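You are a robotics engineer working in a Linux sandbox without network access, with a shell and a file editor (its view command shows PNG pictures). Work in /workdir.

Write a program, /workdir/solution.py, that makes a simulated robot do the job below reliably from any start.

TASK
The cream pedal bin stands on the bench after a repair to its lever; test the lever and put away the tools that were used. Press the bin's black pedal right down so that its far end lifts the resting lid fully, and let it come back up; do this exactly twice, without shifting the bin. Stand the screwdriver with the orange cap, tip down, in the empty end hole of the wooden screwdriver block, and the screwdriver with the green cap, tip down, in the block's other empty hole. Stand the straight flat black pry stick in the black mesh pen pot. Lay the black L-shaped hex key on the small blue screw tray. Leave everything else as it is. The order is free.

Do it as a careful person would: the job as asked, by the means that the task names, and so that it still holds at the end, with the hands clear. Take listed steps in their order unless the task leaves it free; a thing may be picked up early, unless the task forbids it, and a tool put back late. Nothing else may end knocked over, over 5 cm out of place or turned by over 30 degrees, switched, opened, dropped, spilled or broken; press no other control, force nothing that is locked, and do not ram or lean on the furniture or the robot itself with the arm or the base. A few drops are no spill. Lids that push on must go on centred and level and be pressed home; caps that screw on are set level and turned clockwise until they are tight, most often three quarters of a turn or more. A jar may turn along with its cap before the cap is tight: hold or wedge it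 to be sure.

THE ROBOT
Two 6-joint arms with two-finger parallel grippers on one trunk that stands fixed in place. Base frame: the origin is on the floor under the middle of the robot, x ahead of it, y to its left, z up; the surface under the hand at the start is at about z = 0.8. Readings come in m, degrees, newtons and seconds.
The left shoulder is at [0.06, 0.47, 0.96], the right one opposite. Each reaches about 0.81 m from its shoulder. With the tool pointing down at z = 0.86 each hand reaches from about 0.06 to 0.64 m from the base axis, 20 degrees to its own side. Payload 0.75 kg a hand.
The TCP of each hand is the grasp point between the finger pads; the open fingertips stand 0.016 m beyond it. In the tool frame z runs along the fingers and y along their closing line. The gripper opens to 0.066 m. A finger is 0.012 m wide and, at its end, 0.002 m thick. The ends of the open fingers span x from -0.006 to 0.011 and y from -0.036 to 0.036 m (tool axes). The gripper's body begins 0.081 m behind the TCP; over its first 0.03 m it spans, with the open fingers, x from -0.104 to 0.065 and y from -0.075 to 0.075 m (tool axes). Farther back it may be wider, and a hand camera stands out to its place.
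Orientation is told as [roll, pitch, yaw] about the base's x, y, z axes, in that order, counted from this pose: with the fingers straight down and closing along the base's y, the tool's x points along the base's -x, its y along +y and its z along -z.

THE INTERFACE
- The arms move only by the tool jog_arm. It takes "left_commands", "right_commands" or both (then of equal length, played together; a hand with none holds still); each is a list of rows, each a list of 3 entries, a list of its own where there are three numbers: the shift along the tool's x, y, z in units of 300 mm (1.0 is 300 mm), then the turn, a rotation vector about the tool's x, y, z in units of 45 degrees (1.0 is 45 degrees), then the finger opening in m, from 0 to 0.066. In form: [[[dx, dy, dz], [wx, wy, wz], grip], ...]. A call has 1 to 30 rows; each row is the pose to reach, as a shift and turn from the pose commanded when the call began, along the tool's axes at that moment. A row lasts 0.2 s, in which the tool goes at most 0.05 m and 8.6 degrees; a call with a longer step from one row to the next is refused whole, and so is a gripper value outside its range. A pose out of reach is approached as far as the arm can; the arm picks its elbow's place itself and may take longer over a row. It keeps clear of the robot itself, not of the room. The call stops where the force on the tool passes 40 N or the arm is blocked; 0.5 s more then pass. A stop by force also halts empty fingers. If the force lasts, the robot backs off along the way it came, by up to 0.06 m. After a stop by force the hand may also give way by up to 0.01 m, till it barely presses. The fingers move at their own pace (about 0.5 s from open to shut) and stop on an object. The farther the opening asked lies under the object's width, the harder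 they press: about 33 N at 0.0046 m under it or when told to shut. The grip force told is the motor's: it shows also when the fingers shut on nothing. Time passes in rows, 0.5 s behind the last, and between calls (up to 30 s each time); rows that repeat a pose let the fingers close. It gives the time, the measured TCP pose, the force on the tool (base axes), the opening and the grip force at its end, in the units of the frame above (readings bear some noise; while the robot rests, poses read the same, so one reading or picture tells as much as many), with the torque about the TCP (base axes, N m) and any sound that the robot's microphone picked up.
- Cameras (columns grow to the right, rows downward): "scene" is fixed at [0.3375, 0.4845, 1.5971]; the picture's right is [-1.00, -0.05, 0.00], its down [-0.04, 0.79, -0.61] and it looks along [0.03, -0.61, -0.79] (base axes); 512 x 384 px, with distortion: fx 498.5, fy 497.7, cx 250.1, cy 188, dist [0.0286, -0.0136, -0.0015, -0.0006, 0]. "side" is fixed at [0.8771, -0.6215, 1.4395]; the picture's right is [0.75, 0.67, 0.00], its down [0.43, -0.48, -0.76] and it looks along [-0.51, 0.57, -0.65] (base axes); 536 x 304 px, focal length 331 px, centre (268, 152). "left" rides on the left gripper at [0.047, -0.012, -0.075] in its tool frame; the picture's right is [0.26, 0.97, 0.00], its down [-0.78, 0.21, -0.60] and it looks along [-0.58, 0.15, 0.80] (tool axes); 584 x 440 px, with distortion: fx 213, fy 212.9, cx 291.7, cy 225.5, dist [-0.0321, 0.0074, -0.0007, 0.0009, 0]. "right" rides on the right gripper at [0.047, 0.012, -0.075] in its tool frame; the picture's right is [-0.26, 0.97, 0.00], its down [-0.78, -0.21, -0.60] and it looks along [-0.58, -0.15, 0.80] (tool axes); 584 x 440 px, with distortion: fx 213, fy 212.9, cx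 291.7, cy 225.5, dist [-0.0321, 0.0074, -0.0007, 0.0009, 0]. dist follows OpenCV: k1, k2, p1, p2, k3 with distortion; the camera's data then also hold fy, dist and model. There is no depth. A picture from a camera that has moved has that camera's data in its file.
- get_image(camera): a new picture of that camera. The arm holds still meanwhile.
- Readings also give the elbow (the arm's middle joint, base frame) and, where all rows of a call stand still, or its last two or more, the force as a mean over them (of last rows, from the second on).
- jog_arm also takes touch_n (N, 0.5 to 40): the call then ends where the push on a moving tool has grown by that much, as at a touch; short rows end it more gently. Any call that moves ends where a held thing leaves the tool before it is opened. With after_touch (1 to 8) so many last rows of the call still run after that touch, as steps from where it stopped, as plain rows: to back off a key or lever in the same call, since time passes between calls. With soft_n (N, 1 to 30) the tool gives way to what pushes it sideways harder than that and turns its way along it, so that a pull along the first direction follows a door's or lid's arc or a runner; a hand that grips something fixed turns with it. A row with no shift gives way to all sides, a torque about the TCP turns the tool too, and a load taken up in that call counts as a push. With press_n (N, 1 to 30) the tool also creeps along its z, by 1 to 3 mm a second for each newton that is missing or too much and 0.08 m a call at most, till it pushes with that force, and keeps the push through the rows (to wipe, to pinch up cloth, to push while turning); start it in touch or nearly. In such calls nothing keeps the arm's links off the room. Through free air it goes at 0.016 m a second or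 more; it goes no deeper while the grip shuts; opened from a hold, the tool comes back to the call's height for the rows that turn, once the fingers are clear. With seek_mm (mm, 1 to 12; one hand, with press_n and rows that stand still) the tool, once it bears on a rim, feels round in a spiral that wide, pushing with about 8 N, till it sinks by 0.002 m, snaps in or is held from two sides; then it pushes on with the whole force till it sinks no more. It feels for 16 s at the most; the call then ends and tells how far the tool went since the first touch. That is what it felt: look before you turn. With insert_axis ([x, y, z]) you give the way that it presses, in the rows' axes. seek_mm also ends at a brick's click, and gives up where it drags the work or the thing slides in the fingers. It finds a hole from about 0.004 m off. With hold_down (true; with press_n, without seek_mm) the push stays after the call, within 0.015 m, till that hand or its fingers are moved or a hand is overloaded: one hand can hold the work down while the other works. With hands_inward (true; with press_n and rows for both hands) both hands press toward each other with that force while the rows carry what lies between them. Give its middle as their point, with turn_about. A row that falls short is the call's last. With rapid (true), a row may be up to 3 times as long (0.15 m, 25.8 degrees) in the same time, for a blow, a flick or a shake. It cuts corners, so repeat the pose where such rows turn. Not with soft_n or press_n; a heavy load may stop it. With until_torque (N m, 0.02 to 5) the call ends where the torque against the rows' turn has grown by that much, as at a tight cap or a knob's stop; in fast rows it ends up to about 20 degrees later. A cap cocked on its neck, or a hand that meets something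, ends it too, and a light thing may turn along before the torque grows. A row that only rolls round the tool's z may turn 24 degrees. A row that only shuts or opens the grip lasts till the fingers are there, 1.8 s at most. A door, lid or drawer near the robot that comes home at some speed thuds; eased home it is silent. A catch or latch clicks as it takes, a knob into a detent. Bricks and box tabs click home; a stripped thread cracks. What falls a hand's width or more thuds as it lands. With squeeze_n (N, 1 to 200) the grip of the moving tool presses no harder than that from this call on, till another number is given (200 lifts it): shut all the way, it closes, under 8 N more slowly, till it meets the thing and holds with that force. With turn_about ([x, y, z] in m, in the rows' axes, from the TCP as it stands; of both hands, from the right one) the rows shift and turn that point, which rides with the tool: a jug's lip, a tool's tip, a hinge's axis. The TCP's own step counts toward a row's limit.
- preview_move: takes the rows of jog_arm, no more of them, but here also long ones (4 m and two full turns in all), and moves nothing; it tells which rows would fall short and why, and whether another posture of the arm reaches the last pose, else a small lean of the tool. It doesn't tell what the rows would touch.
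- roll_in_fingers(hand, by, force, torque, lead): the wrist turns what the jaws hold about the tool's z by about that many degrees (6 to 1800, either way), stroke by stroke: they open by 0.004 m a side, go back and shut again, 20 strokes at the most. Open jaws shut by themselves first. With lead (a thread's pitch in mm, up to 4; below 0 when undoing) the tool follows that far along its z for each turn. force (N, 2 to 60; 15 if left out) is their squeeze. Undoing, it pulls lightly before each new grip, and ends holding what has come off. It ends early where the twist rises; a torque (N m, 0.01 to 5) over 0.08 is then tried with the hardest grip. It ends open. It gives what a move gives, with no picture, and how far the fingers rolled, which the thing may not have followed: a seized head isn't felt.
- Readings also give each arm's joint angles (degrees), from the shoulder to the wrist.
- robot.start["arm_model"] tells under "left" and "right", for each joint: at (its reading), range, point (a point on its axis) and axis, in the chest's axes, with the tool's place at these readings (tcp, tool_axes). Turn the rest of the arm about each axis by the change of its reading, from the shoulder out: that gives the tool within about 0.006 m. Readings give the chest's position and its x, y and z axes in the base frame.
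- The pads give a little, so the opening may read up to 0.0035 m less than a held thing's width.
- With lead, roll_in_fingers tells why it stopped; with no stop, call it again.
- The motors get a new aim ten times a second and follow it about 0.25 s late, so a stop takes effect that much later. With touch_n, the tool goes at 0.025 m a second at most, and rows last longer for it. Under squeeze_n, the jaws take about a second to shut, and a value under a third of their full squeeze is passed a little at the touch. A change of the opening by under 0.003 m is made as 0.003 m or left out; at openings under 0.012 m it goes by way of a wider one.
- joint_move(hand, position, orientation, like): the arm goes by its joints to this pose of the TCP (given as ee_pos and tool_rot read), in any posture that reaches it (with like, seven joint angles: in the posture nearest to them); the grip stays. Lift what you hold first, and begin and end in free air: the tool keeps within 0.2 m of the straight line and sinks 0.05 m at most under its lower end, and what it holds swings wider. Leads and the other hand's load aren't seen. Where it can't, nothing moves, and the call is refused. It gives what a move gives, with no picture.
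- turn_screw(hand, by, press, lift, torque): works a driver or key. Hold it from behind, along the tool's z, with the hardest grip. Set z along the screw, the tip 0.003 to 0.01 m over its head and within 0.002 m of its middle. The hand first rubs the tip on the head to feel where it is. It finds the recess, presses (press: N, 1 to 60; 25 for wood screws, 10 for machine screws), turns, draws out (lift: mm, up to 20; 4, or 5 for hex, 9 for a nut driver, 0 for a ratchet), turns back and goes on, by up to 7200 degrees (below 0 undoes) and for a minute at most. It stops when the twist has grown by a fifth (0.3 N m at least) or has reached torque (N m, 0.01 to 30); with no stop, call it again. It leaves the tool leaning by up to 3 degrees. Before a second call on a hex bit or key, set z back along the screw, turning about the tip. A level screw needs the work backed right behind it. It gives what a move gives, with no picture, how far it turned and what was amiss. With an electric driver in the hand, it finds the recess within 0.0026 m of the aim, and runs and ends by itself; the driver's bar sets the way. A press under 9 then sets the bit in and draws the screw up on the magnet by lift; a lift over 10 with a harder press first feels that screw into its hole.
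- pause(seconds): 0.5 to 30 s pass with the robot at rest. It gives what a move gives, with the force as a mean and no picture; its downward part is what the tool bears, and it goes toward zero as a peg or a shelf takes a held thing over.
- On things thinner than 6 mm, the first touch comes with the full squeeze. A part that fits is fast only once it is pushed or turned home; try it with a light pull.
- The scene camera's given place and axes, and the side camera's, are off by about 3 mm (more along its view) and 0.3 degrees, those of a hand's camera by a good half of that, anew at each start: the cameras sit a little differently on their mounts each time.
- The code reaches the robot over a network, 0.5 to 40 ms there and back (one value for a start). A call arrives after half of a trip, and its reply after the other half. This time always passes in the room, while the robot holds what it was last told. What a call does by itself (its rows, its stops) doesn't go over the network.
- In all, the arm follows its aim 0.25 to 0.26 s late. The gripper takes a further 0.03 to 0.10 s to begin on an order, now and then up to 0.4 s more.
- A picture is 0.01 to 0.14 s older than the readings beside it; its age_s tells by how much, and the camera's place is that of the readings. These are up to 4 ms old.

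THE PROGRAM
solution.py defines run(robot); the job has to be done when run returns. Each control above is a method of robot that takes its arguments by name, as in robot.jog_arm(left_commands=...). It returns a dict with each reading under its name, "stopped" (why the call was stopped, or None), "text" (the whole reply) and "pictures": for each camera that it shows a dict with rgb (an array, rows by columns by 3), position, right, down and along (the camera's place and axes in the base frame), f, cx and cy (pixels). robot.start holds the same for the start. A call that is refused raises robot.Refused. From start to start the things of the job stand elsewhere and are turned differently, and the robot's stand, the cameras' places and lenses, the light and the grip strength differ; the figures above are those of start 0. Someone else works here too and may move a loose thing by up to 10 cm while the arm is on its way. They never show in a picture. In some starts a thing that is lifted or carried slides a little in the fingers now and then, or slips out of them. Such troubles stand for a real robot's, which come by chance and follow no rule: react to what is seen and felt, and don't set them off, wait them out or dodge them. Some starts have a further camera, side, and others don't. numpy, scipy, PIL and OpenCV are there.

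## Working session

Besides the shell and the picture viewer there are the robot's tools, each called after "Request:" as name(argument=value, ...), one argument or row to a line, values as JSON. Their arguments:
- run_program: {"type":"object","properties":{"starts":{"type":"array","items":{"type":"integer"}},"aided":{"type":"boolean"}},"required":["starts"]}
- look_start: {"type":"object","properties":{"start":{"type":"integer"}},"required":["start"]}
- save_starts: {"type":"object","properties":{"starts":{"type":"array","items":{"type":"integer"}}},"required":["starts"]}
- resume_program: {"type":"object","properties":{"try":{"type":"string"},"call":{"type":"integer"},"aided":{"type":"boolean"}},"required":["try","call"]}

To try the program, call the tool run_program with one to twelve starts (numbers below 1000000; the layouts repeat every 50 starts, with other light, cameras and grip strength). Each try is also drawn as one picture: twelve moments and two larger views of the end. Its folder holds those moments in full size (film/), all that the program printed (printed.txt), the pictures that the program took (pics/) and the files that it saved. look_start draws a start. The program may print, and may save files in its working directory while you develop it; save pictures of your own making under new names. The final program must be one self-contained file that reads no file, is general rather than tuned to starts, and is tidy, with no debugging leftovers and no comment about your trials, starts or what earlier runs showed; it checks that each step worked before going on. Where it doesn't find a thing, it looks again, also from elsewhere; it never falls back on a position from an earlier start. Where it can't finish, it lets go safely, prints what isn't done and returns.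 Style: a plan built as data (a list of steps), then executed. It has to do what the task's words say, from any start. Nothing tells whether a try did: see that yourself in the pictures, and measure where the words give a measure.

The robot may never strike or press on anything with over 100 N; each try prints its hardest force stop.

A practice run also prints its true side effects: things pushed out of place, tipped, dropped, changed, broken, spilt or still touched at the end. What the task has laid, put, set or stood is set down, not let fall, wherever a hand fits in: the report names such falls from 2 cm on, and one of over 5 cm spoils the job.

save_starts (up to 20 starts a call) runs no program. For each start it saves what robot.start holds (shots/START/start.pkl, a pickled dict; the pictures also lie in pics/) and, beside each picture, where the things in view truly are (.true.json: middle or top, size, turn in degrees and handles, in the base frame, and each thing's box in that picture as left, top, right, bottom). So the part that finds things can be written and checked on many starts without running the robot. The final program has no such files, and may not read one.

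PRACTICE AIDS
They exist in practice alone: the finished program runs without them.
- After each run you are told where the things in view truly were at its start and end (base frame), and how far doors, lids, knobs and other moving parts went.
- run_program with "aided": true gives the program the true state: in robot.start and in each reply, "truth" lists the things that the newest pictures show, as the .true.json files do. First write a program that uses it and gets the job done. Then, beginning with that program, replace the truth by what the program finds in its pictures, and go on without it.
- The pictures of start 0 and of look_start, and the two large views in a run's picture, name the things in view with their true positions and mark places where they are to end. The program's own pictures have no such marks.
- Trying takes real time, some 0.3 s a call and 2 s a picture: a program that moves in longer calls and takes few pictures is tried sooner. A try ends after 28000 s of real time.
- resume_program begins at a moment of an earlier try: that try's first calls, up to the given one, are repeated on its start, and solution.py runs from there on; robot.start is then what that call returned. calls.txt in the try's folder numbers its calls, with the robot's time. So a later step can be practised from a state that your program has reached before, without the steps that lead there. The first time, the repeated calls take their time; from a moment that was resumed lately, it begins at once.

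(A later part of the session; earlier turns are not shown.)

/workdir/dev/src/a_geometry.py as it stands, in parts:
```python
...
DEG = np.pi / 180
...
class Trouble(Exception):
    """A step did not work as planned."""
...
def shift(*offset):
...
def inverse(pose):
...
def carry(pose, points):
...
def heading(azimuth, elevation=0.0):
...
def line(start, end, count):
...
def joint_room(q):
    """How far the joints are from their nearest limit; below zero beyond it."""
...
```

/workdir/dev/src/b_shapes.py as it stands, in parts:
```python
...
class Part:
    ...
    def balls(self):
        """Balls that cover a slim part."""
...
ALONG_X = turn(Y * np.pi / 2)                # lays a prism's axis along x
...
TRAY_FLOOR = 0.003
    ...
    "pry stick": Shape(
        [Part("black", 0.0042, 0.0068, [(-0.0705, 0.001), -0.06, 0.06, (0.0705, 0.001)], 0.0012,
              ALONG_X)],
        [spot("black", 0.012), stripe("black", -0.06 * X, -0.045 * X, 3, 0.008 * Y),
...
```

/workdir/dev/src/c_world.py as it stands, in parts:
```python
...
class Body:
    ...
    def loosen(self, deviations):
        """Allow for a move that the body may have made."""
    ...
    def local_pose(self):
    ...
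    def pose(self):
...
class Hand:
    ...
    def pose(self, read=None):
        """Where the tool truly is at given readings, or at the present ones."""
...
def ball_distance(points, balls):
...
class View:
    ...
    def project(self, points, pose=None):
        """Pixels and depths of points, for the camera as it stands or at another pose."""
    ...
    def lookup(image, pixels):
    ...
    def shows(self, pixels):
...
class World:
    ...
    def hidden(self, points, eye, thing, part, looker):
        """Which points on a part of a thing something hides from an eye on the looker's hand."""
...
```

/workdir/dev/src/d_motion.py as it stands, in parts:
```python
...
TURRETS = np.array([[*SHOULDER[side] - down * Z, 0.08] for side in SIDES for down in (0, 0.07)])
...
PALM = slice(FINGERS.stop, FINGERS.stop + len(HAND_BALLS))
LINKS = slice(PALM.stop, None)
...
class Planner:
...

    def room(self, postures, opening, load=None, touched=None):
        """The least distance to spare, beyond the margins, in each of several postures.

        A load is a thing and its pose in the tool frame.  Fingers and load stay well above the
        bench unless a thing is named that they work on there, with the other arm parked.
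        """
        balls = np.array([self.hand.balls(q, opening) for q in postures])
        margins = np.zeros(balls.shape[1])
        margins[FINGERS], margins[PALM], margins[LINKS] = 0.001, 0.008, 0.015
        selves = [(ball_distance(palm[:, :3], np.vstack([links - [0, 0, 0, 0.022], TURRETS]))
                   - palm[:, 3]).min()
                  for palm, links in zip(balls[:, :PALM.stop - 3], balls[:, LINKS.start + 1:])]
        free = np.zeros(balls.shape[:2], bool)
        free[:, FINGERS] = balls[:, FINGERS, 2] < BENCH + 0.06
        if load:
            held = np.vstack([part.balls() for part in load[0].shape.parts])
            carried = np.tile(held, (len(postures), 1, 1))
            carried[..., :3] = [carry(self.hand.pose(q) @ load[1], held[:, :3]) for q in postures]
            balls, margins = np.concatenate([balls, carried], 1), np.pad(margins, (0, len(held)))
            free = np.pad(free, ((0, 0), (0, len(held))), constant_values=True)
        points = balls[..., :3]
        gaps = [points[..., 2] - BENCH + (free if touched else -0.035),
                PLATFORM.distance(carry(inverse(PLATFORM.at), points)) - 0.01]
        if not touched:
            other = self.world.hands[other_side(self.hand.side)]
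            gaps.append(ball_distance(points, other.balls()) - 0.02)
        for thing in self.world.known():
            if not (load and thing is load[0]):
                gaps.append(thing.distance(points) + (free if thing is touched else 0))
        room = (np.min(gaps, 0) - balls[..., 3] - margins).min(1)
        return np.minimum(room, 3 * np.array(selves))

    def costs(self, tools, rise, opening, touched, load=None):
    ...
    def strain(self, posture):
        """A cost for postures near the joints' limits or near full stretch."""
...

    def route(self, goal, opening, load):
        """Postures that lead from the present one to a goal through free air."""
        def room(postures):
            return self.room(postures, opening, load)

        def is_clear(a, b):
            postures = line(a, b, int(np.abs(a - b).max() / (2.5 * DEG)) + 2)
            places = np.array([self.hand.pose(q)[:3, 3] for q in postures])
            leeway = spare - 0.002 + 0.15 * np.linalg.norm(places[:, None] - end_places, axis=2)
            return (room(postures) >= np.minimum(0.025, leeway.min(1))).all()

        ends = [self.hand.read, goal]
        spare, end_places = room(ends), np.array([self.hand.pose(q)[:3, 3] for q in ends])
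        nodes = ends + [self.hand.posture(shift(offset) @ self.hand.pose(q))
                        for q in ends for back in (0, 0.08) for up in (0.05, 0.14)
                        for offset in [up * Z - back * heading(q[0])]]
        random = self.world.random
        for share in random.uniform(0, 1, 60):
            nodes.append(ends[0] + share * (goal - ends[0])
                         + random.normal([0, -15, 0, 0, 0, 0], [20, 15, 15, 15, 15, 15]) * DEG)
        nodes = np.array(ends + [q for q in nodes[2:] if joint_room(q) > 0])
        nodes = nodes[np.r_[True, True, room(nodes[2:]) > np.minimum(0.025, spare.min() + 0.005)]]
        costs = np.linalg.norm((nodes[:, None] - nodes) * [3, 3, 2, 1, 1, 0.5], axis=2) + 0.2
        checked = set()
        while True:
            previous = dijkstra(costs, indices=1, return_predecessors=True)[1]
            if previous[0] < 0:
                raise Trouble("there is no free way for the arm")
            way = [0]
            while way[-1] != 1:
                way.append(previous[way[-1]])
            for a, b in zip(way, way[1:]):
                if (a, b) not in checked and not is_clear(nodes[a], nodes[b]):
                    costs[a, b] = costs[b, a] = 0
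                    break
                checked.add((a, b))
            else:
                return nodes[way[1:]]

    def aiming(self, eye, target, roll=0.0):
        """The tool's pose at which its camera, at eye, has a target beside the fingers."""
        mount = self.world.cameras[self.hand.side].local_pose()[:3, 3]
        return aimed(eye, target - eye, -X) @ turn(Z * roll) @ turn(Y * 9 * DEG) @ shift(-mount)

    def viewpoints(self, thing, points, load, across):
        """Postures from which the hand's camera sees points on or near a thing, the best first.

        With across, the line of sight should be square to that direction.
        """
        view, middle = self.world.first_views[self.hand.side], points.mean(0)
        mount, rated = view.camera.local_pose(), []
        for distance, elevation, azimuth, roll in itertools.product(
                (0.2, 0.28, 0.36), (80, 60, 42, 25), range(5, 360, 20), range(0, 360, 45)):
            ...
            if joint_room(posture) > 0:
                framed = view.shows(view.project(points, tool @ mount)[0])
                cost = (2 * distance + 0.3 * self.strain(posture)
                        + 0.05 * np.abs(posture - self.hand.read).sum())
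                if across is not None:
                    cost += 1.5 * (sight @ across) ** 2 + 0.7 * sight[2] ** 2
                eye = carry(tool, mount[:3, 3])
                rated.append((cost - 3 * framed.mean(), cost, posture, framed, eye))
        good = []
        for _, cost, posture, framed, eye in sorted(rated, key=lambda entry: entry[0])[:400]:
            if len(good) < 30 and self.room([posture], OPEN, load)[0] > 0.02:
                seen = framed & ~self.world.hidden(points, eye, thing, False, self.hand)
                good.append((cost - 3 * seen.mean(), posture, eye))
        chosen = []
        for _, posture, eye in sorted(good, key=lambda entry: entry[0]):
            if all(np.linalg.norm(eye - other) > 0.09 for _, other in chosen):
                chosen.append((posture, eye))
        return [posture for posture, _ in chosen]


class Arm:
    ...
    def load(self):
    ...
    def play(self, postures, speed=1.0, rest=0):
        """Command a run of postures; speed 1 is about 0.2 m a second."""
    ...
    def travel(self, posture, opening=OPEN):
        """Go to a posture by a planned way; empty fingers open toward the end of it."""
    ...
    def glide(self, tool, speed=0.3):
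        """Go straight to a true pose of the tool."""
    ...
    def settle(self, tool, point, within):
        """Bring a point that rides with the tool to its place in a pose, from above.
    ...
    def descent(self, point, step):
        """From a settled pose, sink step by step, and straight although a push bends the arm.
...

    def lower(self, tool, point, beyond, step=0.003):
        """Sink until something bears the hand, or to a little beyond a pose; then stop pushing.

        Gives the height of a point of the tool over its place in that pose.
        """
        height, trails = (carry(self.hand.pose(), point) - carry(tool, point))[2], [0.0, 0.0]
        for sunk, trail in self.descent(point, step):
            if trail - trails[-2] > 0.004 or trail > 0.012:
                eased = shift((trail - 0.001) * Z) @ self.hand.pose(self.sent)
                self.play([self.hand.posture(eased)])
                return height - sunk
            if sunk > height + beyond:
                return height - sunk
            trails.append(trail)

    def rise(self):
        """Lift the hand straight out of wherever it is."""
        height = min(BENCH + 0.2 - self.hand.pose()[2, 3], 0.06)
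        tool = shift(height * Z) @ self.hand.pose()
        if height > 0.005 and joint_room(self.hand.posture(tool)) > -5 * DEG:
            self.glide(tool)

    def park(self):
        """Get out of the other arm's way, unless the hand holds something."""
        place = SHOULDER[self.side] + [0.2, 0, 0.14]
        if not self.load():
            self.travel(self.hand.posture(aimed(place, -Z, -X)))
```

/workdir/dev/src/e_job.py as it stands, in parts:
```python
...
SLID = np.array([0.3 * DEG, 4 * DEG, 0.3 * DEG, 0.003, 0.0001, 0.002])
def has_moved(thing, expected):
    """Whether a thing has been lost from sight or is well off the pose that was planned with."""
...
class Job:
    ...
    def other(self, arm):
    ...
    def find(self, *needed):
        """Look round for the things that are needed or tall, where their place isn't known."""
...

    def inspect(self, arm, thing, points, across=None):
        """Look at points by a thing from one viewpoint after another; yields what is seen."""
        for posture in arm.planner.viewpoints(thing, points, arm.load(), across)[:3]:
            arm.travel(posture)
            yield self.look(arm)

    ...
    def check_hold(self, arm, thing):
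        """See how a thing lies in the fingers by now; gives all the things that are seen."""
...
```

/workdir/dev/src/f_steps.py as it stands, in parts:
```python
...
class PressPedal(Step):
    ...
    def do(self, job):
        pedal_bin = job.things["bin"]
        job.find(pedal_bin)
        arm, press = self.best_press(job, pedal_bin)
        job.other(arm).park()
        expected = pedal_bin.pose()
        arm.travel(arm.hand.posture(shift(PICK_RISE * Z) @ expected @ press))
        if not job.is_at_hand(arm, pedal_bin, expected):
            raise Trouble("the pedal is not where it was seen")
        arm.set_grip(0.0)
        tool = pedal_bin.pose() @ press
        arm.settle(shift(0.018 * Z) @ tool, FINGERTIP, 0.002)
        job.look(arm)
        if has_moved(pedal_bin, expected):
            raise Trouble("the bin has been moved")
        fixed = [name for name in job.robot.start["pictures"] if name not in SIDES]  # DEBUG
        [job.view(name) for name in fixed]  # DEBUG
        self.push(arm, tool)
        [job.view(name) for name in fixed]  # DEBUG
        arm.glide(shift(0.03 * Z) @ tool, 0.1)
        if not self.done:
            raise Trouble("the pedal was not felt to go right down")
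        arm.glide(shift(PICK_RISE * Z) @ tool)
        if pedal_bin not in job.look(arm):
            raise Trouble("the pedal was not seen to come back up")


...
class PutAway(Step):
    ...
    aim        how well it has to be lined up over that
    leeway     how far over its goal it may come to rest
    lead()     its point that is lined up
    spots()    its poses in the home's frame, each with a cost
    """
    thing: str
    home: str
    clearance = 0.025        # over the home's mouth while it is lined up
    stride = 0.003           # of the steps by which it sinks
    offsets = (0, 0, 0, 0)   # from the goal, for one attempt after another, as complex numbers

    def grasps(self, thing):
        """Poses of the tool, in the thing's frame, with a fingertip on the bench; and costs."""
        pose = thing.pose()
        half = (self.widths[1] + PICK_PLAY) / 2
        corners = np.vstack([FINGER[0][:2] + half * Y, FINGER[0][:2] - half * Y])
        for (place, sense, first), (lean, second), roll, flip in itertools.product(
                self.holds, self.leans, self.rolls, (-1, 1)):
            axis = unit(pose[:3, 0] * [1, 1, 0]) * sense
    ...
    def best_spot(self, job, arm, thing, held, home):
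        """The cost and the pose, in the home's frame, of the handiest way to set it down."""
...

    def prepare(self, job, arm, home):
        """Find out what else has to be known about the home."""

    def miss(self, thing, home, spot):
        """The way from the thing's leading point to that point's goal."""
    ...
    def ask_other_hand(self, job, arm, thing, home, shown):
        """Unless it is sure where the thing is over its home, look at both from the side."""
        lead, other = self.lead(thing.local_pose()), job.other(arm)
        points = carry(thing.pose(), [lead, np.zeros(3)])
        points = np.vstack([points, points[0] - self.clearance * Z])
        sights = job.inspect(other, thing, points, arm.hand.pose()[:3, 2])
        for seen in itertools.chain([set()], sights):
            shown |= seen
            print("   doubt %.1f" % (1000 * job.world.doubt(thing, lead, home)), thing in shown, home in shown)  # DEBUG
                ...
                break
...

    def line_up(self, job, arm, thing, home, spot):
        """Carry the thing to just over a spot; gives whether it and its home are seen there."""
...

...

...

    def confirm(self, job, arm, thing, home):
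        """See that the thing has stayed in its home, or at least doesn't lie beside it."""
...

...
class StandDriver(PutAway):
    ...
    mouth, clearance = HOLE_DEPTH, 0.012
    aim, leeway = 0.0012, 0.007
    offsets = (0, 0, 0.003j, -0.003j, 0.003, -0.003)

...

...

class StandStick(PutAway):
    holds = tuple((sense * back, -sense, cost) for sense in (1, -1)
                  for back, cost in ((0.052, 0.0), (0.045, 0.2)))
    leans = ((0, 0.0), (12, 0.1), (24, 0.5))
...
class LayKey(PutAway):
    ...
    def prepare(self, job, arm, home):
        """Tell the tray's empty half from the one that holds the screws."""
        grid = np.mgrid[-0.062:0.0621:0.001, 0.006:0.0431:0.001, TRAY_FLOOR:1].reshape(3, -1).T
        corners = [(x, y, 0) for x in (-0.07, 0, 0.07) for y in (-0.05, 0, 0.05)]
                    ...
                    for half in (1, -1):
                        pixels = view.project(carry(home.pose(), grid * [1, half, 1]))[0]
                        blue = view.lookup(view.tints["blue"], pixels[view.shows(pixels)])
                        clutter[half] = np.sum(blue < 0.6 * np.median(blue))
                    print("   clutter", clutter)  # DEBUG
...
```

```bash
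cd /workdir; ls runs | tail -30; ls runs/010_start1 | head; cat dev/rec_tail.py; cat dev/mock.py; grep -v -E "      (low|settle)" runs/010_start1/printed.txt | head -120
```

```text
004_start0
005_start0
005_start100
006_start0
007_start0
008_start0
009_start0
010_start1
010_start32
calls.txt
film
film.png
log.pkl
pics
printed.txt
solution.py


class Recorder:
    on_view = None

    def __init__(self, robot):
        self.robot, self.start, self.Refused = robot, robot.start, robot.Refused
        self.log, self.words, self.pics = [("start", {}, robot.start)], [], 0

    def __getattr__(self, name):
        def call(**kw):
            o = getattr(self.robot, name)(**kw)
            self.log.append((name, kw, o))
            if o.get("stopped"):
                print("   STOP", o["text"][:600])
            return o
        return call

    def attach(self, job):
        w = job.world
        self.job = job

        def log(view, thing, vis, found):
            n = thing.name[:4]
            if vis is None:
                self.words.append(f'?{n}{"+" if found else "-"}{thing.likeness:.2f}')
            elif vis >= 0.12:
                d = getattr(w, "debug", [0] * 6)
                self.words.append(f'{n} {vis:.1f}/{d[5]:.1f}/{d[3]:.0f}{"" if found else "!!"}')
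        w.debug_log = log
        see = w.see

        def seeing(view, *a, **k):
            self.words.clear()
            r = see(view, *a, **k)
            print(f"   [{len(self.log) - 1}] {view.camera.name}", " ".join(self.words))
            if self.on_view:
                self.on_view(w, view, len(self.log) - 1)
            return r
        w.see = seeing


real_run = run


def run(robot):
    import pickle
    np.set_printoptions(suppress=True, linewidth=200)
    rec = Recorder(robot)
    try:
        real_run(rec)
    finally:
        pickle.dump(rec.log, open("log.pkl", "wb"))
from dbg import *; import io,contextlib,traceback
class Mock:
    class Refused(Exception): pass
    def __init__(s,i):
        s.i=i; s.T=truth(i); s.start=start(i); s.calls=0; s.rows=0; s.pics=0; s.q={}; s.g={h:OPEN for h in SIDES}
        w=World(); w.note(s.start); s.q={h:w.hands[h].read for h in SIDES}; s.width={h:OPEN for h in SIDES}
    def attach(s,job):
        s.job=job; w=job.world
        for n,t in w.things.items():
            if n in STANDING: t.put(stood_in(STANDING[n]),STOOD,w.things['block'])
            else: t.put(true_pose(n,s.T),spread(0,0,0,0)); t.likeness=1
        b=w.things['bin']; d=np.array(s.T['pedal bin lid']['centre'][:2])-b.pose()[:2,3]; b.base=shift(b.pose()[:3,3])@turn(Z*np.arctan2(d[1],d[0]))
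        s.looks=0
        def see(v): s.looks+=1; return set(w.things.values())
        w.see=see; w.doubt=lambda *a:0.0015*(s.looks-s.mark<2); s.mark=0
        ch=job.check_hold
        def check(*a): s.mark=s.looks; return ch(*a)
        job.check_hold=check
        def view(c):
            s.pics+=1; return w.first_views.get(c)
        job.view=view
        def push(self,arm,tool): arm.glide(shift(-0.024*Z)@tool); self.done=True
        PressPedal.push=push
        for arm in job.arms.values():
            arm.sent=arm.hand.read
            def lower(tool,point,beyond,step=0.002,arm=arm): arm.glide(tool); return 0.0
            arm.lower=lower; arm.lag_toward=lambda p:np.zeros(6)
    def reply(s):
        o={'stopped':None}
        for h in SIDES:
            t=chain(h,s.q[h])[0]; o[h+'_ee_pos']=t[:3,3]; o[h+'_tool_rot']=Rotation.from_matrix(t[:3,:3]@np.diag([-1,1,-1])).as_euler('xyz',degrees=True); o[h+'_gripper_width']=s.width[h]; o[h+'_ft_force']=[0,0,0]
        return o
    def pause(s,seconds): return s.reply()
    def jog_arm(s,**kw):
        (k,rows),=kw.items(); h=k.split('_')[0]; t0=chain(h,s.q[h])[0]; prev=np.eye(4); s.calls+=1; s.rows+=len(rows)
        for d,r,g in rows:
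            st=shift(np.array(d)*.3)@turn(np.array(r)*45*DEG)
            assert np.linalg.norm((st-prev)[:3,3])<.05 and np.linalg.norm(rotation_vector(inverse(prev)@st))<8.6*DEG
            if np.linalg.norm(np.array(r)*45-rotation_vector(prev)/DEG)>25: print('  WRAP',r,file=sys.stderr)
            prev=st
        s.q[h]=joints_for(h,t0@st)
        if g>0: s.width[h]=g
        elif s.width[h]>0.0135:
            p=carry(chain(h,s.q[h])[0],FINGERTIP); s.width[h]=0 if p[2]>0.83 else 0.013 if s.width[h]>0.024 else 0.005
        return s.reply()
if __name__=='__main__':
    for i in (map(int,sys.argv[1:])):
        m=Mock(i); out=io.StringIO(); t0=time.time()
        try:
            with contextlib.redirect_stdout(out): sol.run(m)
        except Exception: out.write(traceback.format_exc())
        L=[l for l in out.getvalue().splitlines() if not l.startswith(('      ','==','   doubt','   after','   grip','   clutter','   miss','   rest'))or 'Error' in l]
        print(i,'%.0fs'%(time.time()-t0),m.calls,m.rows,m.pics,'|'.join(l.strip()[:int(os.environ.get('W',25))] if 'cost' in l else '\n  '+l for l in L) ,flush=True)
   [0] left ?scre-0.00 ?bloc-0.00 ?oran+1.00 ?gree-0.00 ?pen +0.83 ?bin+1.00 ?pry +1.00 ?hex +0.75
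   [0] right oran 0.9/1.0/2 pen  0.3/1.0/1 pry  0.8/1.0/0 hex  1.0/0.2/1!! hex  1.0/0.2/1!! ?scre+0.91 ?bloc-0.00 ?gree-0.00 ?pen +0.83 ?hex +1.00
== look over the bench
   [3] right scre 0.8/1.0/2 oran 0.9/1.0/0 pen  0.3/1.0/0 pry  1.0/0.8/0 hex  1.0/1.0/0 ?bloc+0.97 ?gree+1.00 ?pen +0.83
   [6] right scre 1.0/1.0/1 bloc 0.9/0.9/0 blue 0.9/1.0/3 yell 0.9/1.0/2 oran 0.1/1.0/0 gree 0.7/1.0/1 pen  0.4/1.0/0 bin 0.3/1.0/2 hex  1.0/1.0/0 ?pen +0.83
   [8] right scre 1.0/1.0/0 gree 0.9/1.0/1 hex  0.6/1.0/2 ?pen -0.83
   [11] left scre 0.4/0.9/1 bloc 0.1/1.0/0 oran 0.8/1.0/0 gree 0.8/1.0/0 pen  0.5/1.0/0 bin 0.5/0.9/0 pry  1.0/0.8/0 ?pen +0.83
   [13] left bloc 0.7/1.0/1 blue 0.2/1.0/0 yell 0.3/1.0/0 oran 0.4/1.0/1 gree 0.3/1.0/0 pen  0.5/1.0/0 bin 0.6/0.9/0 pry  0.3/0.6/0!! hex  1.0/1.0/0 ?pen +0.83
   [15] left oran 0.9/1.0/1 gree 0.2/0.9/0 pen  0.4/1.0/0 bin 0.3/0.9/0 pry  0.7/0.8/0 hex  0.6/1.0/2 ?pen +0.83
== press the pedal the first time
   press cost 2.68 left [ 0.13 -0.75 -0.64] [-0.11  0.63 -0.77] [-0.006  0.028  0.044]
   [17] left bloc 0.8/1.0/2 blue 0.6/1.0/1 pen  0.2/1.0/0 bin 0.3/0.9/0 hex  0.5/0.8/0 ?pen +0.83
   [23] left bloc 0.2/1.0/0 bin 0.2/0.8/0 hex  0.6/0.9/0 ?pen -0.83
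   [52] left bloc 0.9/1.0/0 blue 0.1/1.0/0 yell 0.1/1.0/0 pen  0.1/1.0/0 bin 0.2/0.9/0 hex  0.6/0.9/0 ?pen +0.83
== press the pedal the second time
   press cost 2.67 left [ 0.13 -0.75 -0.64] [-0.11  0.63 -0.77] [-0.006  0.028  0.044]
   [55] left bloc 0.8/1.0/0 blue 0.6/1.0/0 pen  0.2/1.0/0 bin 0.3/0.9/0 hex  0.5/0.8/0 ?pen +0.83
   [61] left bloc 0.2/1.0/0 bin 0.2/0.8/0 hex  0.6/0.9/0 ?pen -0.83
   [91] left scre 0.2/0.9/2 bloc 0.9/1.0/2 blue 0.1/0.6/0!! yell 0.1/1.0/0 pen  0.1/1.0/0 bin 0.2/0.8/0 hex  0.6/0.9/1 ?pen +0.83
== lay the hex key on the screw tray
   grasp cost 0.65 right [ 0.24 -0.   -0.97] [0.97 0.   0.24] [0.005 0.    0.013]
   [96] right scre 0.2/1.0/0 bloc 0.4/0.9/0 gree 0.8/0.9/2 hex  0.9/1.0/0 ?pen -0.83
   [98] right scre 0.2/1.0/0 gree 0.8/0.9/1 hex  0.9/1.0/0 ?pen -0.83
   grip 0.0047 height 1.2
   [113] right scre 0.2/1.0/1 pry  0.1/1.0/0 hex  0.5/1.0/0 ?pen -0.83
   [115] right scre 0.9/1.0/1 hex  0.5/1.0/1 ?pen -0.83
   clutter {1: np.int64(954), -1: np.int64(0)}
   spot cost 0.00
   [117] right scre 0.6/1.0/1 hex  0.5/1.0/0 ?pen -0.83
   [123] right scre 0.5/1.0/0 hex  0.4/1.0/0 ?pen -0.83
   doubt 0.5 True True
   miss [ -0.2   0.3 -30.2]
   [137] right scre 0.5/1.0/2 ?pen -0.83
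   rest [-0.5 -0.1  0.4]
   [141] right scre 0.9/1.0/10 hex  0.9/1.0/0 ?pen -0.83
   after True [-0.0015 -0.0244  0.0054] [ 0.94 -0.34 -0.01]
== stand the green screwdriver in the inner hole
   grasp cost 0.39 right [ 0.5  -0.   -0.87] [-0.87 -0.   -0.5 ] [0.028 0.    0.011]
   [145] right scre 0.4/1.0/1 bloc 0.9/1.0/2 blue 1.0/1.0/0 yell 1.0/1.0/0 oran 0.1/1.0/0 gree 0.9/1.0/0 hex  0.3/1.0/0 ?pen -0.83
   [147] right bloc 1.0/0.8/0 blue 0.9/1.0/1 yell 1.0/1.0/0 oran 0.1/1.0/0 gree 0.8/1.0/0 hex  0.2/0.9/0 ?pen -0.83
   grip 0.0125 height 1.0
   [163] right scre 0.2/1.0/0 blue 0.5/1.0/0 yell 0.9/1.0/0 gree 0.6/0.8/0 hex  0.2/0.9/0 ?pen -0.83
   spot cost 0.36
   [166] right scre 0.1/1.0/0 bloc 0.2/1.0/0 blue 0.9/1.0/1 yell 0.9/1.0/1 gree 0.6/1.0/0 bin 0.3/0.9/0 ?pen -0.83
   [172] right blue 0.2/1.0/1 yell 0.3/1.0/0 gree 0.6/1.0/0 ?pen -0.83
   doubt 1.6 True True
   [175] left scre 0.6/0.9/2 bloc 0.9/1.0/10 oran 0.2/1.0/0 gree 0.4/1.0/2 pen  0.7/1.0/0 pry  0.9/0.9/1 ?pen +0.93
   doubt 1.3 True True
   [177] left bloc 0.9/1.0/0 blue 0.5/1.0/0 yell 0.3/0.9/0 oran 0.7/1.0/1 gree 0.4/1.0/1 pen  0.3/1.0/0 bin 0.4/1.0/0
   doubt 1.0 True True
   miss [  1.9  -0.4 -42.9]
   [191] right blue 0.2/1.0/0 yell 0.3/1.0/0 gree 0.6/1.0/0
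   miss [  1.8  -0.3 -47. ]
   [196] right blue 0.2/1.0/0 yell 0.3/1.0/0 gree 0.6/1.0/0
   miss [  0.2   0.  -48.8]
   [216] right blue 0.6/1.0/0 yell 0.7/1.0/0 gree 0.6/1.0/0 bin 0.2/0.9/0
   rest [-0.2 -0.9 -1. ]
   [220] right bloc 0.6/1.0/0 blue 0.8/1.0/0 yell 0.7/1.0/0 gree 0.8/1.0/5 bin 0.1/1.0/5!!
   after True [-0.0133 -0.0041  0.1328] [-0.05  0.04 -1.  ]
== stand the orange screwdriver in the end hole
   grasp cost 0.64 right [ 0.5  -0.   -0.86] [-0.86 -0.   -0.5 ] [0.028 0.    0.011]
   [224] right scre 0.2/1.0/0 bloc 0.7/0.9/0 blue 1.0/1.0/0 yell 0.6/1.0/0 oran 0.9/1.0/0 gree 1.0/1.0/0 pen  0.3/1.0/0 bin 0.1/0.9/0
   [226] right bloc 0.6/0.8/0 blue 0.9/1.0/0 yell 0.7/1.0/0 oran 0.8/1.0/1 gree 0.9/1.0/0 pen  0.2/1.0/0 bin 0.1/0.9/0
   grip 0.0125 height 1.0
   [241] right scre 0.2/1.0/0 bloc 0.3/0.8/4 oran 0.6/0.9/0 pen  0.3/0.9/1
   spot cost 0.57
   [244] right bloc 0.3/1.0/0 blue 0.9/1.0/1 yell 0.8/1.0/0 oran 0.6/1.0/0 gree 0.9/1.0/0 bin 0.3/0.9/0
   [254] right bloc 0.1/1.0/0 blue 0.3/1.0/1 yell 0.6/1.0/0 oran 0.6/1.0/0 gree 0.1/1.0/0!!
   doubt 1.6 True True
   [257] left scre 0.5/0.8/1 bloc 0.8/1.0/4 oran 0.5/1.0/1 gree 0.2/1.0/0 pen  0.7/1.0/0 pry  1.0/0.8/0
   doubt 1.0 True True
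   miss [  1.   -0.2 -42.7]
   [277] right bloc 0.3/0.8/0 blue 0.7/1.0/0 yell 0.3/1.0/0 oran 0.6/1.0/0 gree 0.6/1.0/1
   rest [ 0.7 -1.2 -8.2]
   spot cost 0.56
   [280] right bloc 0.3/1.0/0 blue 0.9/1.0/2 yell 0.8/1.0/2 oran 0.6/1.0/0 gree 0.8/1.0/3 bin 0.2/0.9/0
   [286] right bloc 0.1/0.9/0!! blue 0.3/1.0/3 yell 0.6/1.0/1 oran 0.6/1.0/0 gree 0.1/0.6/0!!
   doubt 1.5 True True
   [289] left scre 0.5/0.9/1 bloc 0.8/1.0/5 oran 0.5/1.0/1 gree 0.2/0.8/0 pen  0.7/1.0/0 pry  1.0/0.8/1
   doubt 1.0 True True
   miss [  1.   -1.5 -43.5]
   [296] right bloc 0.1/1.0/0 blue 0.3/1.0/2 yell 0.6/1.0/0 oran 0.6/1.0/0
   miss [  0.2  -0.  -49.8]
   [316] right bloc 0.2/0.8/0 blue 0.7/1.0/0 yell 0.2/1.0/0 oran 0.6/1.0/0 gree 0.6/0.9/2
   rest [ 0.1 -1.2 -1.7]
   [320] right bloc 0.4/1.0/0 blue 0.7/1.0/1 yell 0.6/1.0/0 oran 0.9/1.0/5 gree 0.7/1.0/1
   after True [-0.0502 -0.004   0.1337] [-0.04  0.03 -1.  ]
== stand the pry stick in the pen pot
   grasp cost 0.32 left [ 0.21  0.   -0.98] [-0.98  0.   -0.21] [-0.051 -0.     0.016]
   [325] left pry  1.0/0.9/0
   [327] left pry  1.0/0.9/0
   grip 0.0048 height 2.4
   [344] left pen  0.1/1.0/0 pry  0.2/1.0/0
   spot cost 0.25
   [347] left bloc 0.7/1.0/1 blue 0.8/1.0/2 yell 0.7/1.0/0 oran 0.9/1.0/0 gree 0.9/1.0/1 bin 0.4/0.9/0 pry  0.2/0.9/0
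   [353] left bloc 0.4/1.0/0 blue 0.7/1.0/1 yell 0.8/1.0/0 oran 0.9/1.0/0 gree 0.9/1.0/0 bin 0.2/0.9/0 pry  0.2/0.9/0
   doubt 9.4 True False
   [356] right pen  0.5/0.2/0!! pen  0.5/0.2/0!! bin 0.2/1.0/0 pry  0.5/0.7/0 ?pen +0.69
   doubt 8.6 True True
   [358] right bloc 0.1/1.0/1 blue 0.4/1.0/2 oran 0.9/1.0/0 gree 0.7/1.0/0 pen  0.7/1.0/0 bin 0.4/0.9/0 pry  0.9/0.9/0 ?pen +0.80
   doubt 8.9 True True
   [360] right pen  0.7/1.0/0 bin 0.2/1.0/0 pry  0.7/0.8/0 ?pen +0.84
   doubt 9.2 True True
   miss [  19.4  -21.7 -119.2]
   spot cost 0.27
   [364] left bloc 0.7/1.0/0 blue 0.8/1.0/1 yell 0.8/0.9/0 oran 0.9/1.0/0 gree 0.9/1.0/0 bin 0.4/0.9/0 pry  0.2/1.0/0 ?pen -0.84
   [370] left bloc 0.3/1.0/1 blue 0.7/1.0/0 yell 0.8/1.0/0 oran 0.9/1.0/0 gree 0.9/1.0/0 pry  0.2/1.0/0 ?pen -0.84
   doubt 6.8 True False
   [373] right pen  0.6/1.0/0 bin 0.2/1.0/0 pry  0.5/0.7/0 ?pen +0.84
   doubt 4.0 True True
   [375] right bloc 0.1/0.7/0!! blue 0.6/1.0/1 yell 0.2/1.0/0 oran 0.8/1.0/0 gree 0.7/1.0/0 pen  0.8/1.0/0 bin 0.4/0.9/0 pry  0.8/0.8/0 ?pen +0.89
   doubt 4.6 True True
   [377] right scre 0.2/1.0/1 oran 0.2/1.0/0 pen  0.7/1.0/0 bin 0.3/0.9/0 pry  0.7/0.8/0
   doubt 3.9 True True
   miss [   0.7   -1.4 -116.9]
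   [382] left bloc 0.3/1.0/1 blue 0.7/1.0/1 yell 0.8/1.0/0 oran 0.9/1.0/0 gree 0.8/1.0/0 pry  0.2/1.0/0
   rest [   0.1   -0.5 -115.6]
   spot cost 0.22
   [384] left bloc 0.7/1.0/0 blue 0.8/1.0/0 yell 0.8/0.9/0 oran 0.9/1.0/0 gree 0.9/1.0/0 bin 0.4/0.9/0 pry  0.2/1.0/0
   [390] left bloc 0.2/1.0/0 blue 0.7/1.0/2 yell 0.8/1.0/0 oran 0.8/1.0/0 gree 0.8/1.0/0 pry  0.2/1.0/0
```

```bash
cd /workdir/dev; cp -r src src_v2; python - <<'EOF'
import re
def sub(path, old, new):
    s=open(path).read(); assert s.count(old)==1,(path,old,s.count(old)); open(path,'w').write(s.replace(old,new))
sub('src/b_shapes.py','''[(-0.0705, 0.001), -0.06, 0.06, (0.0705, 0.001)], 0.0012,
              ALONG_X)]''','''[(-0.0705, 0.002), -0.05, 0.05, (0.0705, 0.002)], 0.0021,
              ALONG_X)]''')
d='src/d_motion.py'
sub(d,'''    def room(self, postures, opening, load=None, touched=None):
        """The least distance to spare, beyond the margins, in each of several postures.
''','''    def gaps(self, postures, opening, load, touched=None):
        """For several postures, the middles of the balls that cover the arm and its load, and the
        distance that each ball has to spare toward each obstacle, beyond its margin.
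''')
sub(d,'''        selves = [(ball_distance(palm[:, :3], np.vstack([links - [0, 0, 0, 0.022], TURRETS]))
                   - palm[:, 3]).min()
                  for palm, links in zip(balls[:, :PALM.stop - 3], balls[:, LINKS.start + 1:])]
''','''        selves = [ball_distance(palm[:, :3], np.vstack([links - [0, 0, 0, 0.022], TURRETS]))
                  - palm[:, 3]
                  for palm, links in zip(balls[:, :PALM.stop - 3], balls[:, LINKS.start + 1:])]
''')
sub(d,'''        room = (np.min(gaps, 0) - balls[..., 3] - margins).min(1)
        return np.minimum(room, 3 * np.array(selves))
''','''        own = np.ones(points.shape[:2])
        own[:, :PALM.stop - 3] = selves
        return points, np.dstack([*(gaps - balls[..., 3] - margins), 3 * own])

    def room(self, postures, opening, load=None, touched=None):
        """The least distance to spare in each of several postures."""
        return self.gaps(postures, opening, load, touched)[1].min((1, 2))
''')
s=open(d).read()
a=s.index('    def route(self'); b=s.index('    def aiming(')
s=s[:a]+'''    def route(self, goal, opening, load):
        """Postures that lead from the present one to a goal through free air."""
        def tightness(a, b):
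            """A cost for passing near something; only near its ends may the way be narrow."""
            postures = line(a, b, int(np.abs(a - b).max() / (2 * DEG)) + 2)
            points, gaps = self.gaps(postures, opening, load)
            moved = np.linalg.norm(points[:, None] - end_points, axis=-1, keepdims=True)
            needed, wanted = (np.minimum(enough, (end_gaps + growth * moved).min(1) - 0.002)
                              for growth, enough in ((0.05, 0.02), (0.2, 0.035)))
            return np.inf if (gaps < needed).any() else 60 * max((wanted - gaps).max(), 0)

        ends, random = [self.hand.read, goal], self.world.random
        end_points, end_gaps = self.gaps(ends, opening, load)
        nodes = [self.hand.posture(shift(up * Z - back * heading(q[0])) @ self.hand.pose(q))
                 for q in ends for back in (0, 0.08) for up in (0.05, 0.14)]
        for share in random.uniform(0, 1, 60):
            nodes.append(ends[0] + share * (goal - ends[0])
                         + random.normal([0, -15, 0, 0, 0, 0], [20, 15, 15, 15, 15, 15]) * DEG)
        roomy = self.room(nodes, opening, load) > min(0.03, end_gaps.min() + 0.005)
        nodes = np.array(ends + [q for q in np.array(nodes)[roomy] if joint_room(q) > 0])
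        costs = np.linalg.norm((nodes[:, None] - nodes) * [3, 3, 2, 1, 1, 0.5], axis=2) + 0.2
        checked = np.zeros(costs.shape, bool)
        while True:
            previous = dijkstra(costs, indices=1, return_predecessors=True)[1]
            if previous[0] < 0:
                raise Trouble("there is no free way for the arm")
            way = [0]
            while way[-1] != 1:
                way.append(previous[way[-1]])
            unchecked = [(a, b) for a, b in zip(way, way[1:]) if not checked[a, b]]
            if not unchecked:
                return nodes[way[1:]]
            for a, b in unchecked:
                costs[a, b] = costs[b, a] = costs[a, b] + tightness(nodes[a], nodes[b])
                checked[a, b] = checked[b, a] = True

'''+s[b:]
a=s.index('    def viewpoints('); b=s.index('        good = []')
s=s[:a]+'''    def facing(self, target, across=None):
        """Poses of the tool at which its camera faces a target, each with a cost.

        With across, the line of sight should be level and square to that direction.
        """
        for distance, elevation, azimuth, roll in itertools.product(
                (0.2, 0.28, 0.36), (80, 60, 42, 25), range(5, 360, 20), range(0, 360, 45)):
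            sight = -heading(azimuth * DEG, elevation * DEG)
            slant = 0 if across is None else 1.5 * (sight @ across) ** 2 + 0.7 * sight[2] ** 2
            yield self.aiming(target - distance * sight, target, roll * DEG), 2 * distance + slant

    def viewpoints(self, options, thing, points, load):
        """Among poses with costs, the postures that best show points on or near a thing."""
        view, rated = self.world.first_views[self.hand.side], []
        mount = view.camera.local_pose()
        for tool, cost in options:
            posture = self.hand.posture(tool)
            if joint_room(posture) > 0:
                framed = view.shows(view.project(points, tool @ mount)[0])
                cost += 0.3 * self.strain(posture) + 0.05 * np.abs(posture - self.hand.read).sum()
                eye = carry(tool, mount[:3, 3])
                rated.append((cost - 3 * framed.mean(), cost, posture, framed, eye))
'''+s[b:]
a=s.index('    def lower(self'); b=s.index('    def rise(')
s=s[:a]+'''    def lower(self, tool, point, beyond, step=0.003):
        """Sink until something bears the hand, or to a little beyond a pose; then stop pushing.

        Gives the height of a point of the tool over its place in that pose.
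        """
        height, depths = (carry(self.hand.pose(), point) - carry(tool, point))[2], []
        for sunk, trail in self.descent(point, step):
            depths.append(sunk)
            if len(depths) > 2 and sunk - depths[-3] < 2 * step / 3 or trail > 0.015:
                eased = shift((trail - 0.001) * Z) @ self.hand.pose(self.sent)
                self.play([self.hand.posture(eased)])
                return height - sunk
            if sunk > height + beyond:
                return height - sunk

    def stir(self, point):
        """Push lightly and feel round; gives whether a point that had snagged has sunk."""
        start, sent = carry(self.hand.pose(), point), self.hand.pose(self.sent)
        for k in range(12):
            aside = (0.003 + 0.0002 * k) * heading(137.5 * DEG * k)
            self.play([self.hand.posture(shift(aside - 0.006 * Z) @ sent)])
            print("      stir", np.round((carry(self.hand.pose(), point) - start) * 1000, 1), self.force)  # DEBUG
            if (start - carry(self.hand.pose(), point))[2] > 0.0025:
                return True
        return False

'''+s[b:]
open(d,'w').write(s)

e='src/e_job.py'
sub(e,'''    def inspect(self, arm, thing, points, across=None):
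        """Look at points by a thing from one viewpoint after another; yields what is seen."""
        for posture in arm.planner.viewpoints(thing, points, arm.load(), across)[:3]:
''','''    def inspect(self, arm, thing, points, options=None):
        """Look at points by a thing from one viewpoint after another; yields what is seen."""
        options = options or arm.planner.facing(points.mean(0))
        for posture in arm.planner.viewpoints(options, thing, points, arm.load())[:3]:
''')
f='src/f_steps.py'
sub(f,"((0.052, 0.0), (0.045, 0.2))","((0.047, 0.0), (0.041, 0.3))")
sub(f,"arm.glide(shift(0.03 * Z) @ tool, 0.1)","arm.glide(shift(0.01 * Z) @ tool, 0.04)")
sub(f,'''        sights = job.inspect(other, thing, points, arm.hand.pose()[:3, 2])
''','''        options = other.planner.facing(points.mean(0), arm.hand.pose()[:3, 2])
        sights = job.inspect(other, thing, points, options)
''')
s=open(f).read()
a=s.index('    def line_up(self'); b=s.index('    def confirm(')
s=s[:a]+'''    def look_ahead(self, job, arm, thing, home, tool):
        """Look at the home from well above and beside a pose; gives the things that are seen."""
        corners = np.vstack([part.corners for part in home.shape.parts if part.solid])
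        options = [(shift(far * heading(azimuth * DEG) + up * Z) @ tool, 3 * far - 8 * up)
                   for far in (0.08, 0.14, 0.2) for azimuth in range(0, 360, 30)
                   for up in (0.03, 0.09)]
        thing.loosen(SLID)
        for shown in job.inspect(arm, home, carry(home.pose(), corners[::3]), options):
            if home in shown or not home.likeness:
                return shown
        return set()

    def line_up(self, job, arm, thing, home, spot):
        """Carry the thing to just over a spot; gives whether it and its home are seen there."""
        def goal(height):
            return shift(height * Z) @ home.pose() @ spot @ inverse(thing.local_pose())

        expected, over = home.pose(), self.mouth + self.clearance
        shown = self.look_ahead(job, arm, thing, home, goal(over))
        if has_moved(home, expected):
            return False
        arm.travel(arm.hand.posture(goal(over + 0.012)))
        shown |= job.check_hold(arm, thing)
        self.ask_other_hand(job, arm, thing, home, shown)
        if home not in shown:
            home.likeness = 0.0
        for _ in range(4):
            if has_moved(home, expected) or thing not in shown:
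                return False
            lead = carry(thing.local_pose(), self.lead(thing.local_pose()))
            arm.settle(goal(over), lead, 0.6 * self.aim)
            job.check_hold(arm, thing)
            print("   miss", np.round(1000 * self.miss(thing, home, spot), 1))  # DEBUG
            if np.linalg.norm(self.miss(thing, home, spot)[:2]) < self.aim:
                break
        return True

    def bring(self, job, arm, thing, home, offset):
        """Carry the thing to its home and lower it there; gives whether it has got in."""
        job.find(home)
        job.other(arm).park()
        self.prepare(job, arm, thing, home)
        cost, spot = self.best_spot(job, arm, thing, thing.local_pose(), home)
        print("   spot cost %.2f" % cost)  # DEBUG
        if np.isinf(cost):
            raise Trouble(f"the hand can't bring the {thing.name} to the {home.name}")
        spot = shift(offset.real, offset.imag, 0) @ spot
        if not self.line_up(job, arm, thing, home, spot):
            return False
        held, expected = thing.local_pose(), home.pose()
        tool, lead = expected @ spot @ inverse(held), carry(held, self.lead(held))
        height = arm.lower(tool, lead, 0.012, self.stride)
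        if self.leeway < height < self.snag and arm.stir(lead):
            arm.lower(tool, lead, 0.012, self.stride)
        job.check_hold(arm, thing)
        print("   rest", np.round(1000 * self.miss(thing, home, spot), 1), "first %.1f" % (1000 * height))  # DEBUG
        return -self.miss(thing, home, spot)[2] < self.leeway and not has_moved(home, expected)

'''+s[b:]
s=s.replace("def prepare(self, job, arm, home):","def prepare(self, job, arm, thing, home):")
open(f,'w').write(s)
sub(f,'''    stride = 0.003           # of the steps by which it sinks
''','''    stride = 0.003           # of the steps by which it sinks
    snag = 0.0               # up to this height over its goal it is stirred where it sticks
''')
sub(f,'''    aim, leeway = 0.0012, 0.007
''','''    aim, leeway, snag = 0.0012, 0.0055, 0.025
''')
sub(f,"points = np.vstack([points, points[0] - self.clearance * Z])","points = np.vstack([points, points[0] - (self.clearance + 0.012) * Z])")
sub(f,"[-0.062:0.0621:0.001, 0.006:0.0431:0.001, TRAY_FLOOR:1]","[-0.062:0.0621:0.002, 0.006:0.0431:0.002, TRAY_FLOOR:1]")
sub(f,'''                        pixels = view.project(carry(home.pose(), grid * [1, half, 1]))[0]
                        blue = view.lookup(view.tints["blue"], pixels[view.shows(pixels)])
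''','''                        points = carry(home.pose(), grid * [1, half, 1])
                        pixels = view.project(points)[0]
                        seen = view.shows(pixels) & ~job.world.hidden(
                            points, view.camera.pose()[:3, 3], home, None, arm.hand)
                        blue = view.lookup(view.tints["blue"], pixels[seen])
''')
sub(d,"self.world.hidden(points, eye, thing, False, self.hand)","self.world.hidden(points, eye, thing, None, self.hand)")
EOF
grep -n "hidden(" src/*.py; bash build.sh; export OMP_NUM_THREADS=1 OPENBLAS_NUM_THREADS=1; (W=70 python mock.py 0 6 8 12 > /tmp/m1.txt 2>&1 &) ; W=70 python mock.py 15 32 33 36; sleep 5; cat /tmp/m1.txt
```

```text
src/c_world.py:310:    def hidden(self, points, eye, thing, part, looker):
src/c_world.py:331:                    keep[keep] = ~self.hidden(points[keep], eye, thing, part, view.camera.parent)
src/d_motion.py:153:                seen = framed & ~self.world.hidden(points, eye, thing, None, self.hand)
src/f_steps.py:336:                        seen = view.shows(pixels) & ~job.world.hidden(
15 7s 112 891 55 press cost 1.80 left [ 0.4  0.3 -0.9] [0.7 0.6 0.5] [-0. -0.  0.]|press cost 1.80 left [ 0.4  0.3 -0.9] [0.7 0.6 0.5] [-0. -0.  0.]|grasp cost 0.00 right [ 0.  0. -1.] [-1.  0.  0.] [0. 0. 0.]|spot cost 0.00|grasp cost 0.23 left [ 0.5  0.  -0.9] [-0.9  0.  -0.5] [0. 0. 0.]|spot cost 0.21|grasp cost 0.41 left [ 0.5  0.  -0.9] [-0.9  0.  -0.5] [0. 0. 0.]|spot cost 0.39|grasp cost 0.47 left [-0.2 -0.  -1. ] [ 1.  -0.  -0.2] [ 0. -0.  0.]|spot cost 0.37
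32 7s 114 952 55 press cost 3.24 right [ 0.6  0.5 -0.6] [ 0.6 -0.8  0. ] [-0. -0.  0.]|press cost 3.24 right [ 0.6  0.5 -0.6] [ 0.6 -0.8  0. ] [-0. -0.  0.]|grasp cost 0.00 right [ 0.  0. -1.] [-1. -0.  0.] [ 0. -0.  0.]|spot cost 0.00|grasp cost 0.32 right [ 0.5  0.  -0.9] [-0.9  0.  -0.5] [0. 0. 0.]|spot cost 0.30|grasp cost 1.06 right [ 0.5  0.  -0.9] [-0.9  0.  -0.5] [0. 0. 0.]|spot cost 0.41|grasp cost 0.81 left [ 0.  0. -1.] [1. 0. 0.] [0. 0. 0.]|spot cost 0.68
33 7s 111 905 55 press cost 2.86 right [ 0.4  0.7 -0.6] [-0.3 -0.6 -0.8] [-0. -0.  0.]|press cost 2.86 right [ 0.4  0.7 -0.6] [-0.3 -0.6 -0.8] [-0. -0.  0.]|grasp cost 0.04 right [ 0.  0. -1.] [-1. -0.  0.] [ 0. -0.  0.]|spot cost 0.00|grasp cost 0.26 right [ 0.5  0.  -0.9] [-0.9  0.  -0.5] [0. 0. 0.]|spot cost 0.24|grasp cost 0.47 right [ 0.5  0.  -0.9] [-0.9  0.  -0.5] [0. 0. 0.]|spot cost 0.29|grasp cost 0.50 right [ 0.2  0.  -1. ] [-1.   0.  -0.2] [-0.  0.  0.]|spot cost 0.39
36 8s 118 972 55 press cost 2.09 left [ 0.4  0.3 -0.9] [0.7 0.6 0.5] [-0. -0.  0.]|press cost 2.09 left [ 0.4  0.3 -0.9] [0.7 0.6 0.5] [-0. -0.  0.]|grasp cost 0.00 right [ 0.  0. -1.] [ 1. -0.  0.] [0. 0. 0.]|spot cost 0.00|grasp cost 0.26 left [ 0.5  0.  -0.9] [-0.9  0.  -0.5] [0. 0. 0.]|spot cost 0.24|grasp cost 0.34 left [ 0.5  0.  -0.9] [-0.9  0.  -0.5] [0. 0. 0.]|spot cost 0.28|grasp cost 0.82 left [ 0.  0. -1.] [1. 0. 0.] [0. 0. 0.]|spot cost 0.68
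0 7s 116 962 55 press cost 1.26 left [ 0.6 -0.2 -0.8] [-0.7  0.3 -0.6] [-0.  0.  0.]|press cost 1.26 left [ 0.6 -0.2 -0.8] [-0.7  0.3 -0.6] [-0.  0.  0.]|grasp cost 0.01 right [ 0.  0. -1.] [ 1. -0.  0.] [0. 0. 0.]|spot cost 0.00|grasp cost 0.30 right [ 0.5  0.  -0.9] [-0.9  0.  -0.5] [0. 0. 0.]|spot cost 0.29|grasp cost 0.41 right [ 0.5  0.  -0.9] [-0.9  0.  -0.5] [0. 0. 0.]|spot cost 0.40|grasp cost 0.91 left [ 0.  0. -1.] [-1.  0.  0.] [-0.  0.  0.]|spot cost 0.68
6 8s 114 956 55 press cost 1.36 left [ 0.5  0.  -0.9] [0.9 0.  0.5] [-0. -0.  0.]|press cost 1.36 left [ 0.5  0.  -0.9] [0.9 0.  0.5] [-0. -0.  0.]|grasp cost 0.01 right [ 0.  0. -1.] [ 1. -0.  0.] [0. 0. 0.]|spot cost 0.00|grasp cost 0.32 right [ 0.5  0.  -0.9] [-0.9  0.  -0.5] [0. 0. 0.]|spot cost 0.30|grasp cost 0.49 right [ 0.5  0.  -0.9] [-0.9  0.  -0.5] [0. 0. 0.]|spot cost 0.41|grasp cost 0.48 left [ 0.2 -0.  -1. ] [-1.  -0.  -0.2] [-0.  0.  0.]|spot cost 0.37
8 7s 114 944 55 press cost 2.17 right [ 0.5  0.4 -0.8] [-0.6 -0.5 -0.6] [-0. -0.  0.]|press cost 2.17 right [ 0.5  0.4 -0.8] [-0.6 -0.5 -0.6] [-0. -0.  0.]|grasp cost 0.01 right [ 0.  0. -1.] [-1. -0.  0.] [0. 0. 0.]|spot cost 0.00|grasp cost 0.26 right [ 0.5  0.  -0.9] [-0.9  0.  -0.5] [0. 0. 0.]|spot cost 0.24|grasp cost 0.40 right [ 0.5  0.  -0.9] [-0.9  0.  -0.5] [0. 0. 0.]|spot cost 0.28|grasp cost 0.80 left [-0.2 -0.  -1. ] [ 1.   0.  -0.2] [0. 0. 0.]|spot cost 0.37
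12 9s 111 915 55 press cost 1.14 left [ 0.6 -0.2 -0.8] [-0.7  0.3 -0.6] [-0.  0.  0.]|press cost 1.14 left [ 0.6 -0.2 -0.8] [-0.7  0.3 -0.6] [-0.  0.  0.]|grasp cost 0.03 right [ 0.  0. -1.] [ 1. -0.  0.] [0. 0. 0.]|spot cost 0.00|grasp cost 0.26 right [ 0.5  0.  -0.9] [-0.9  0.  -0.5] [0. 0. 0.]|spot cost 0.24|grasp cost 1.25 right [ 0.5  0.2 -0.8] [-0.9  0.1 -0.5] [ 0. -0.  0.]|spot cost 0.23|grasp cost 0.52 right [-0.2  0.  -1. ] [ 1.  -0.  -0.2] [ 0. -0.  0.]|spot cost 0.37
```

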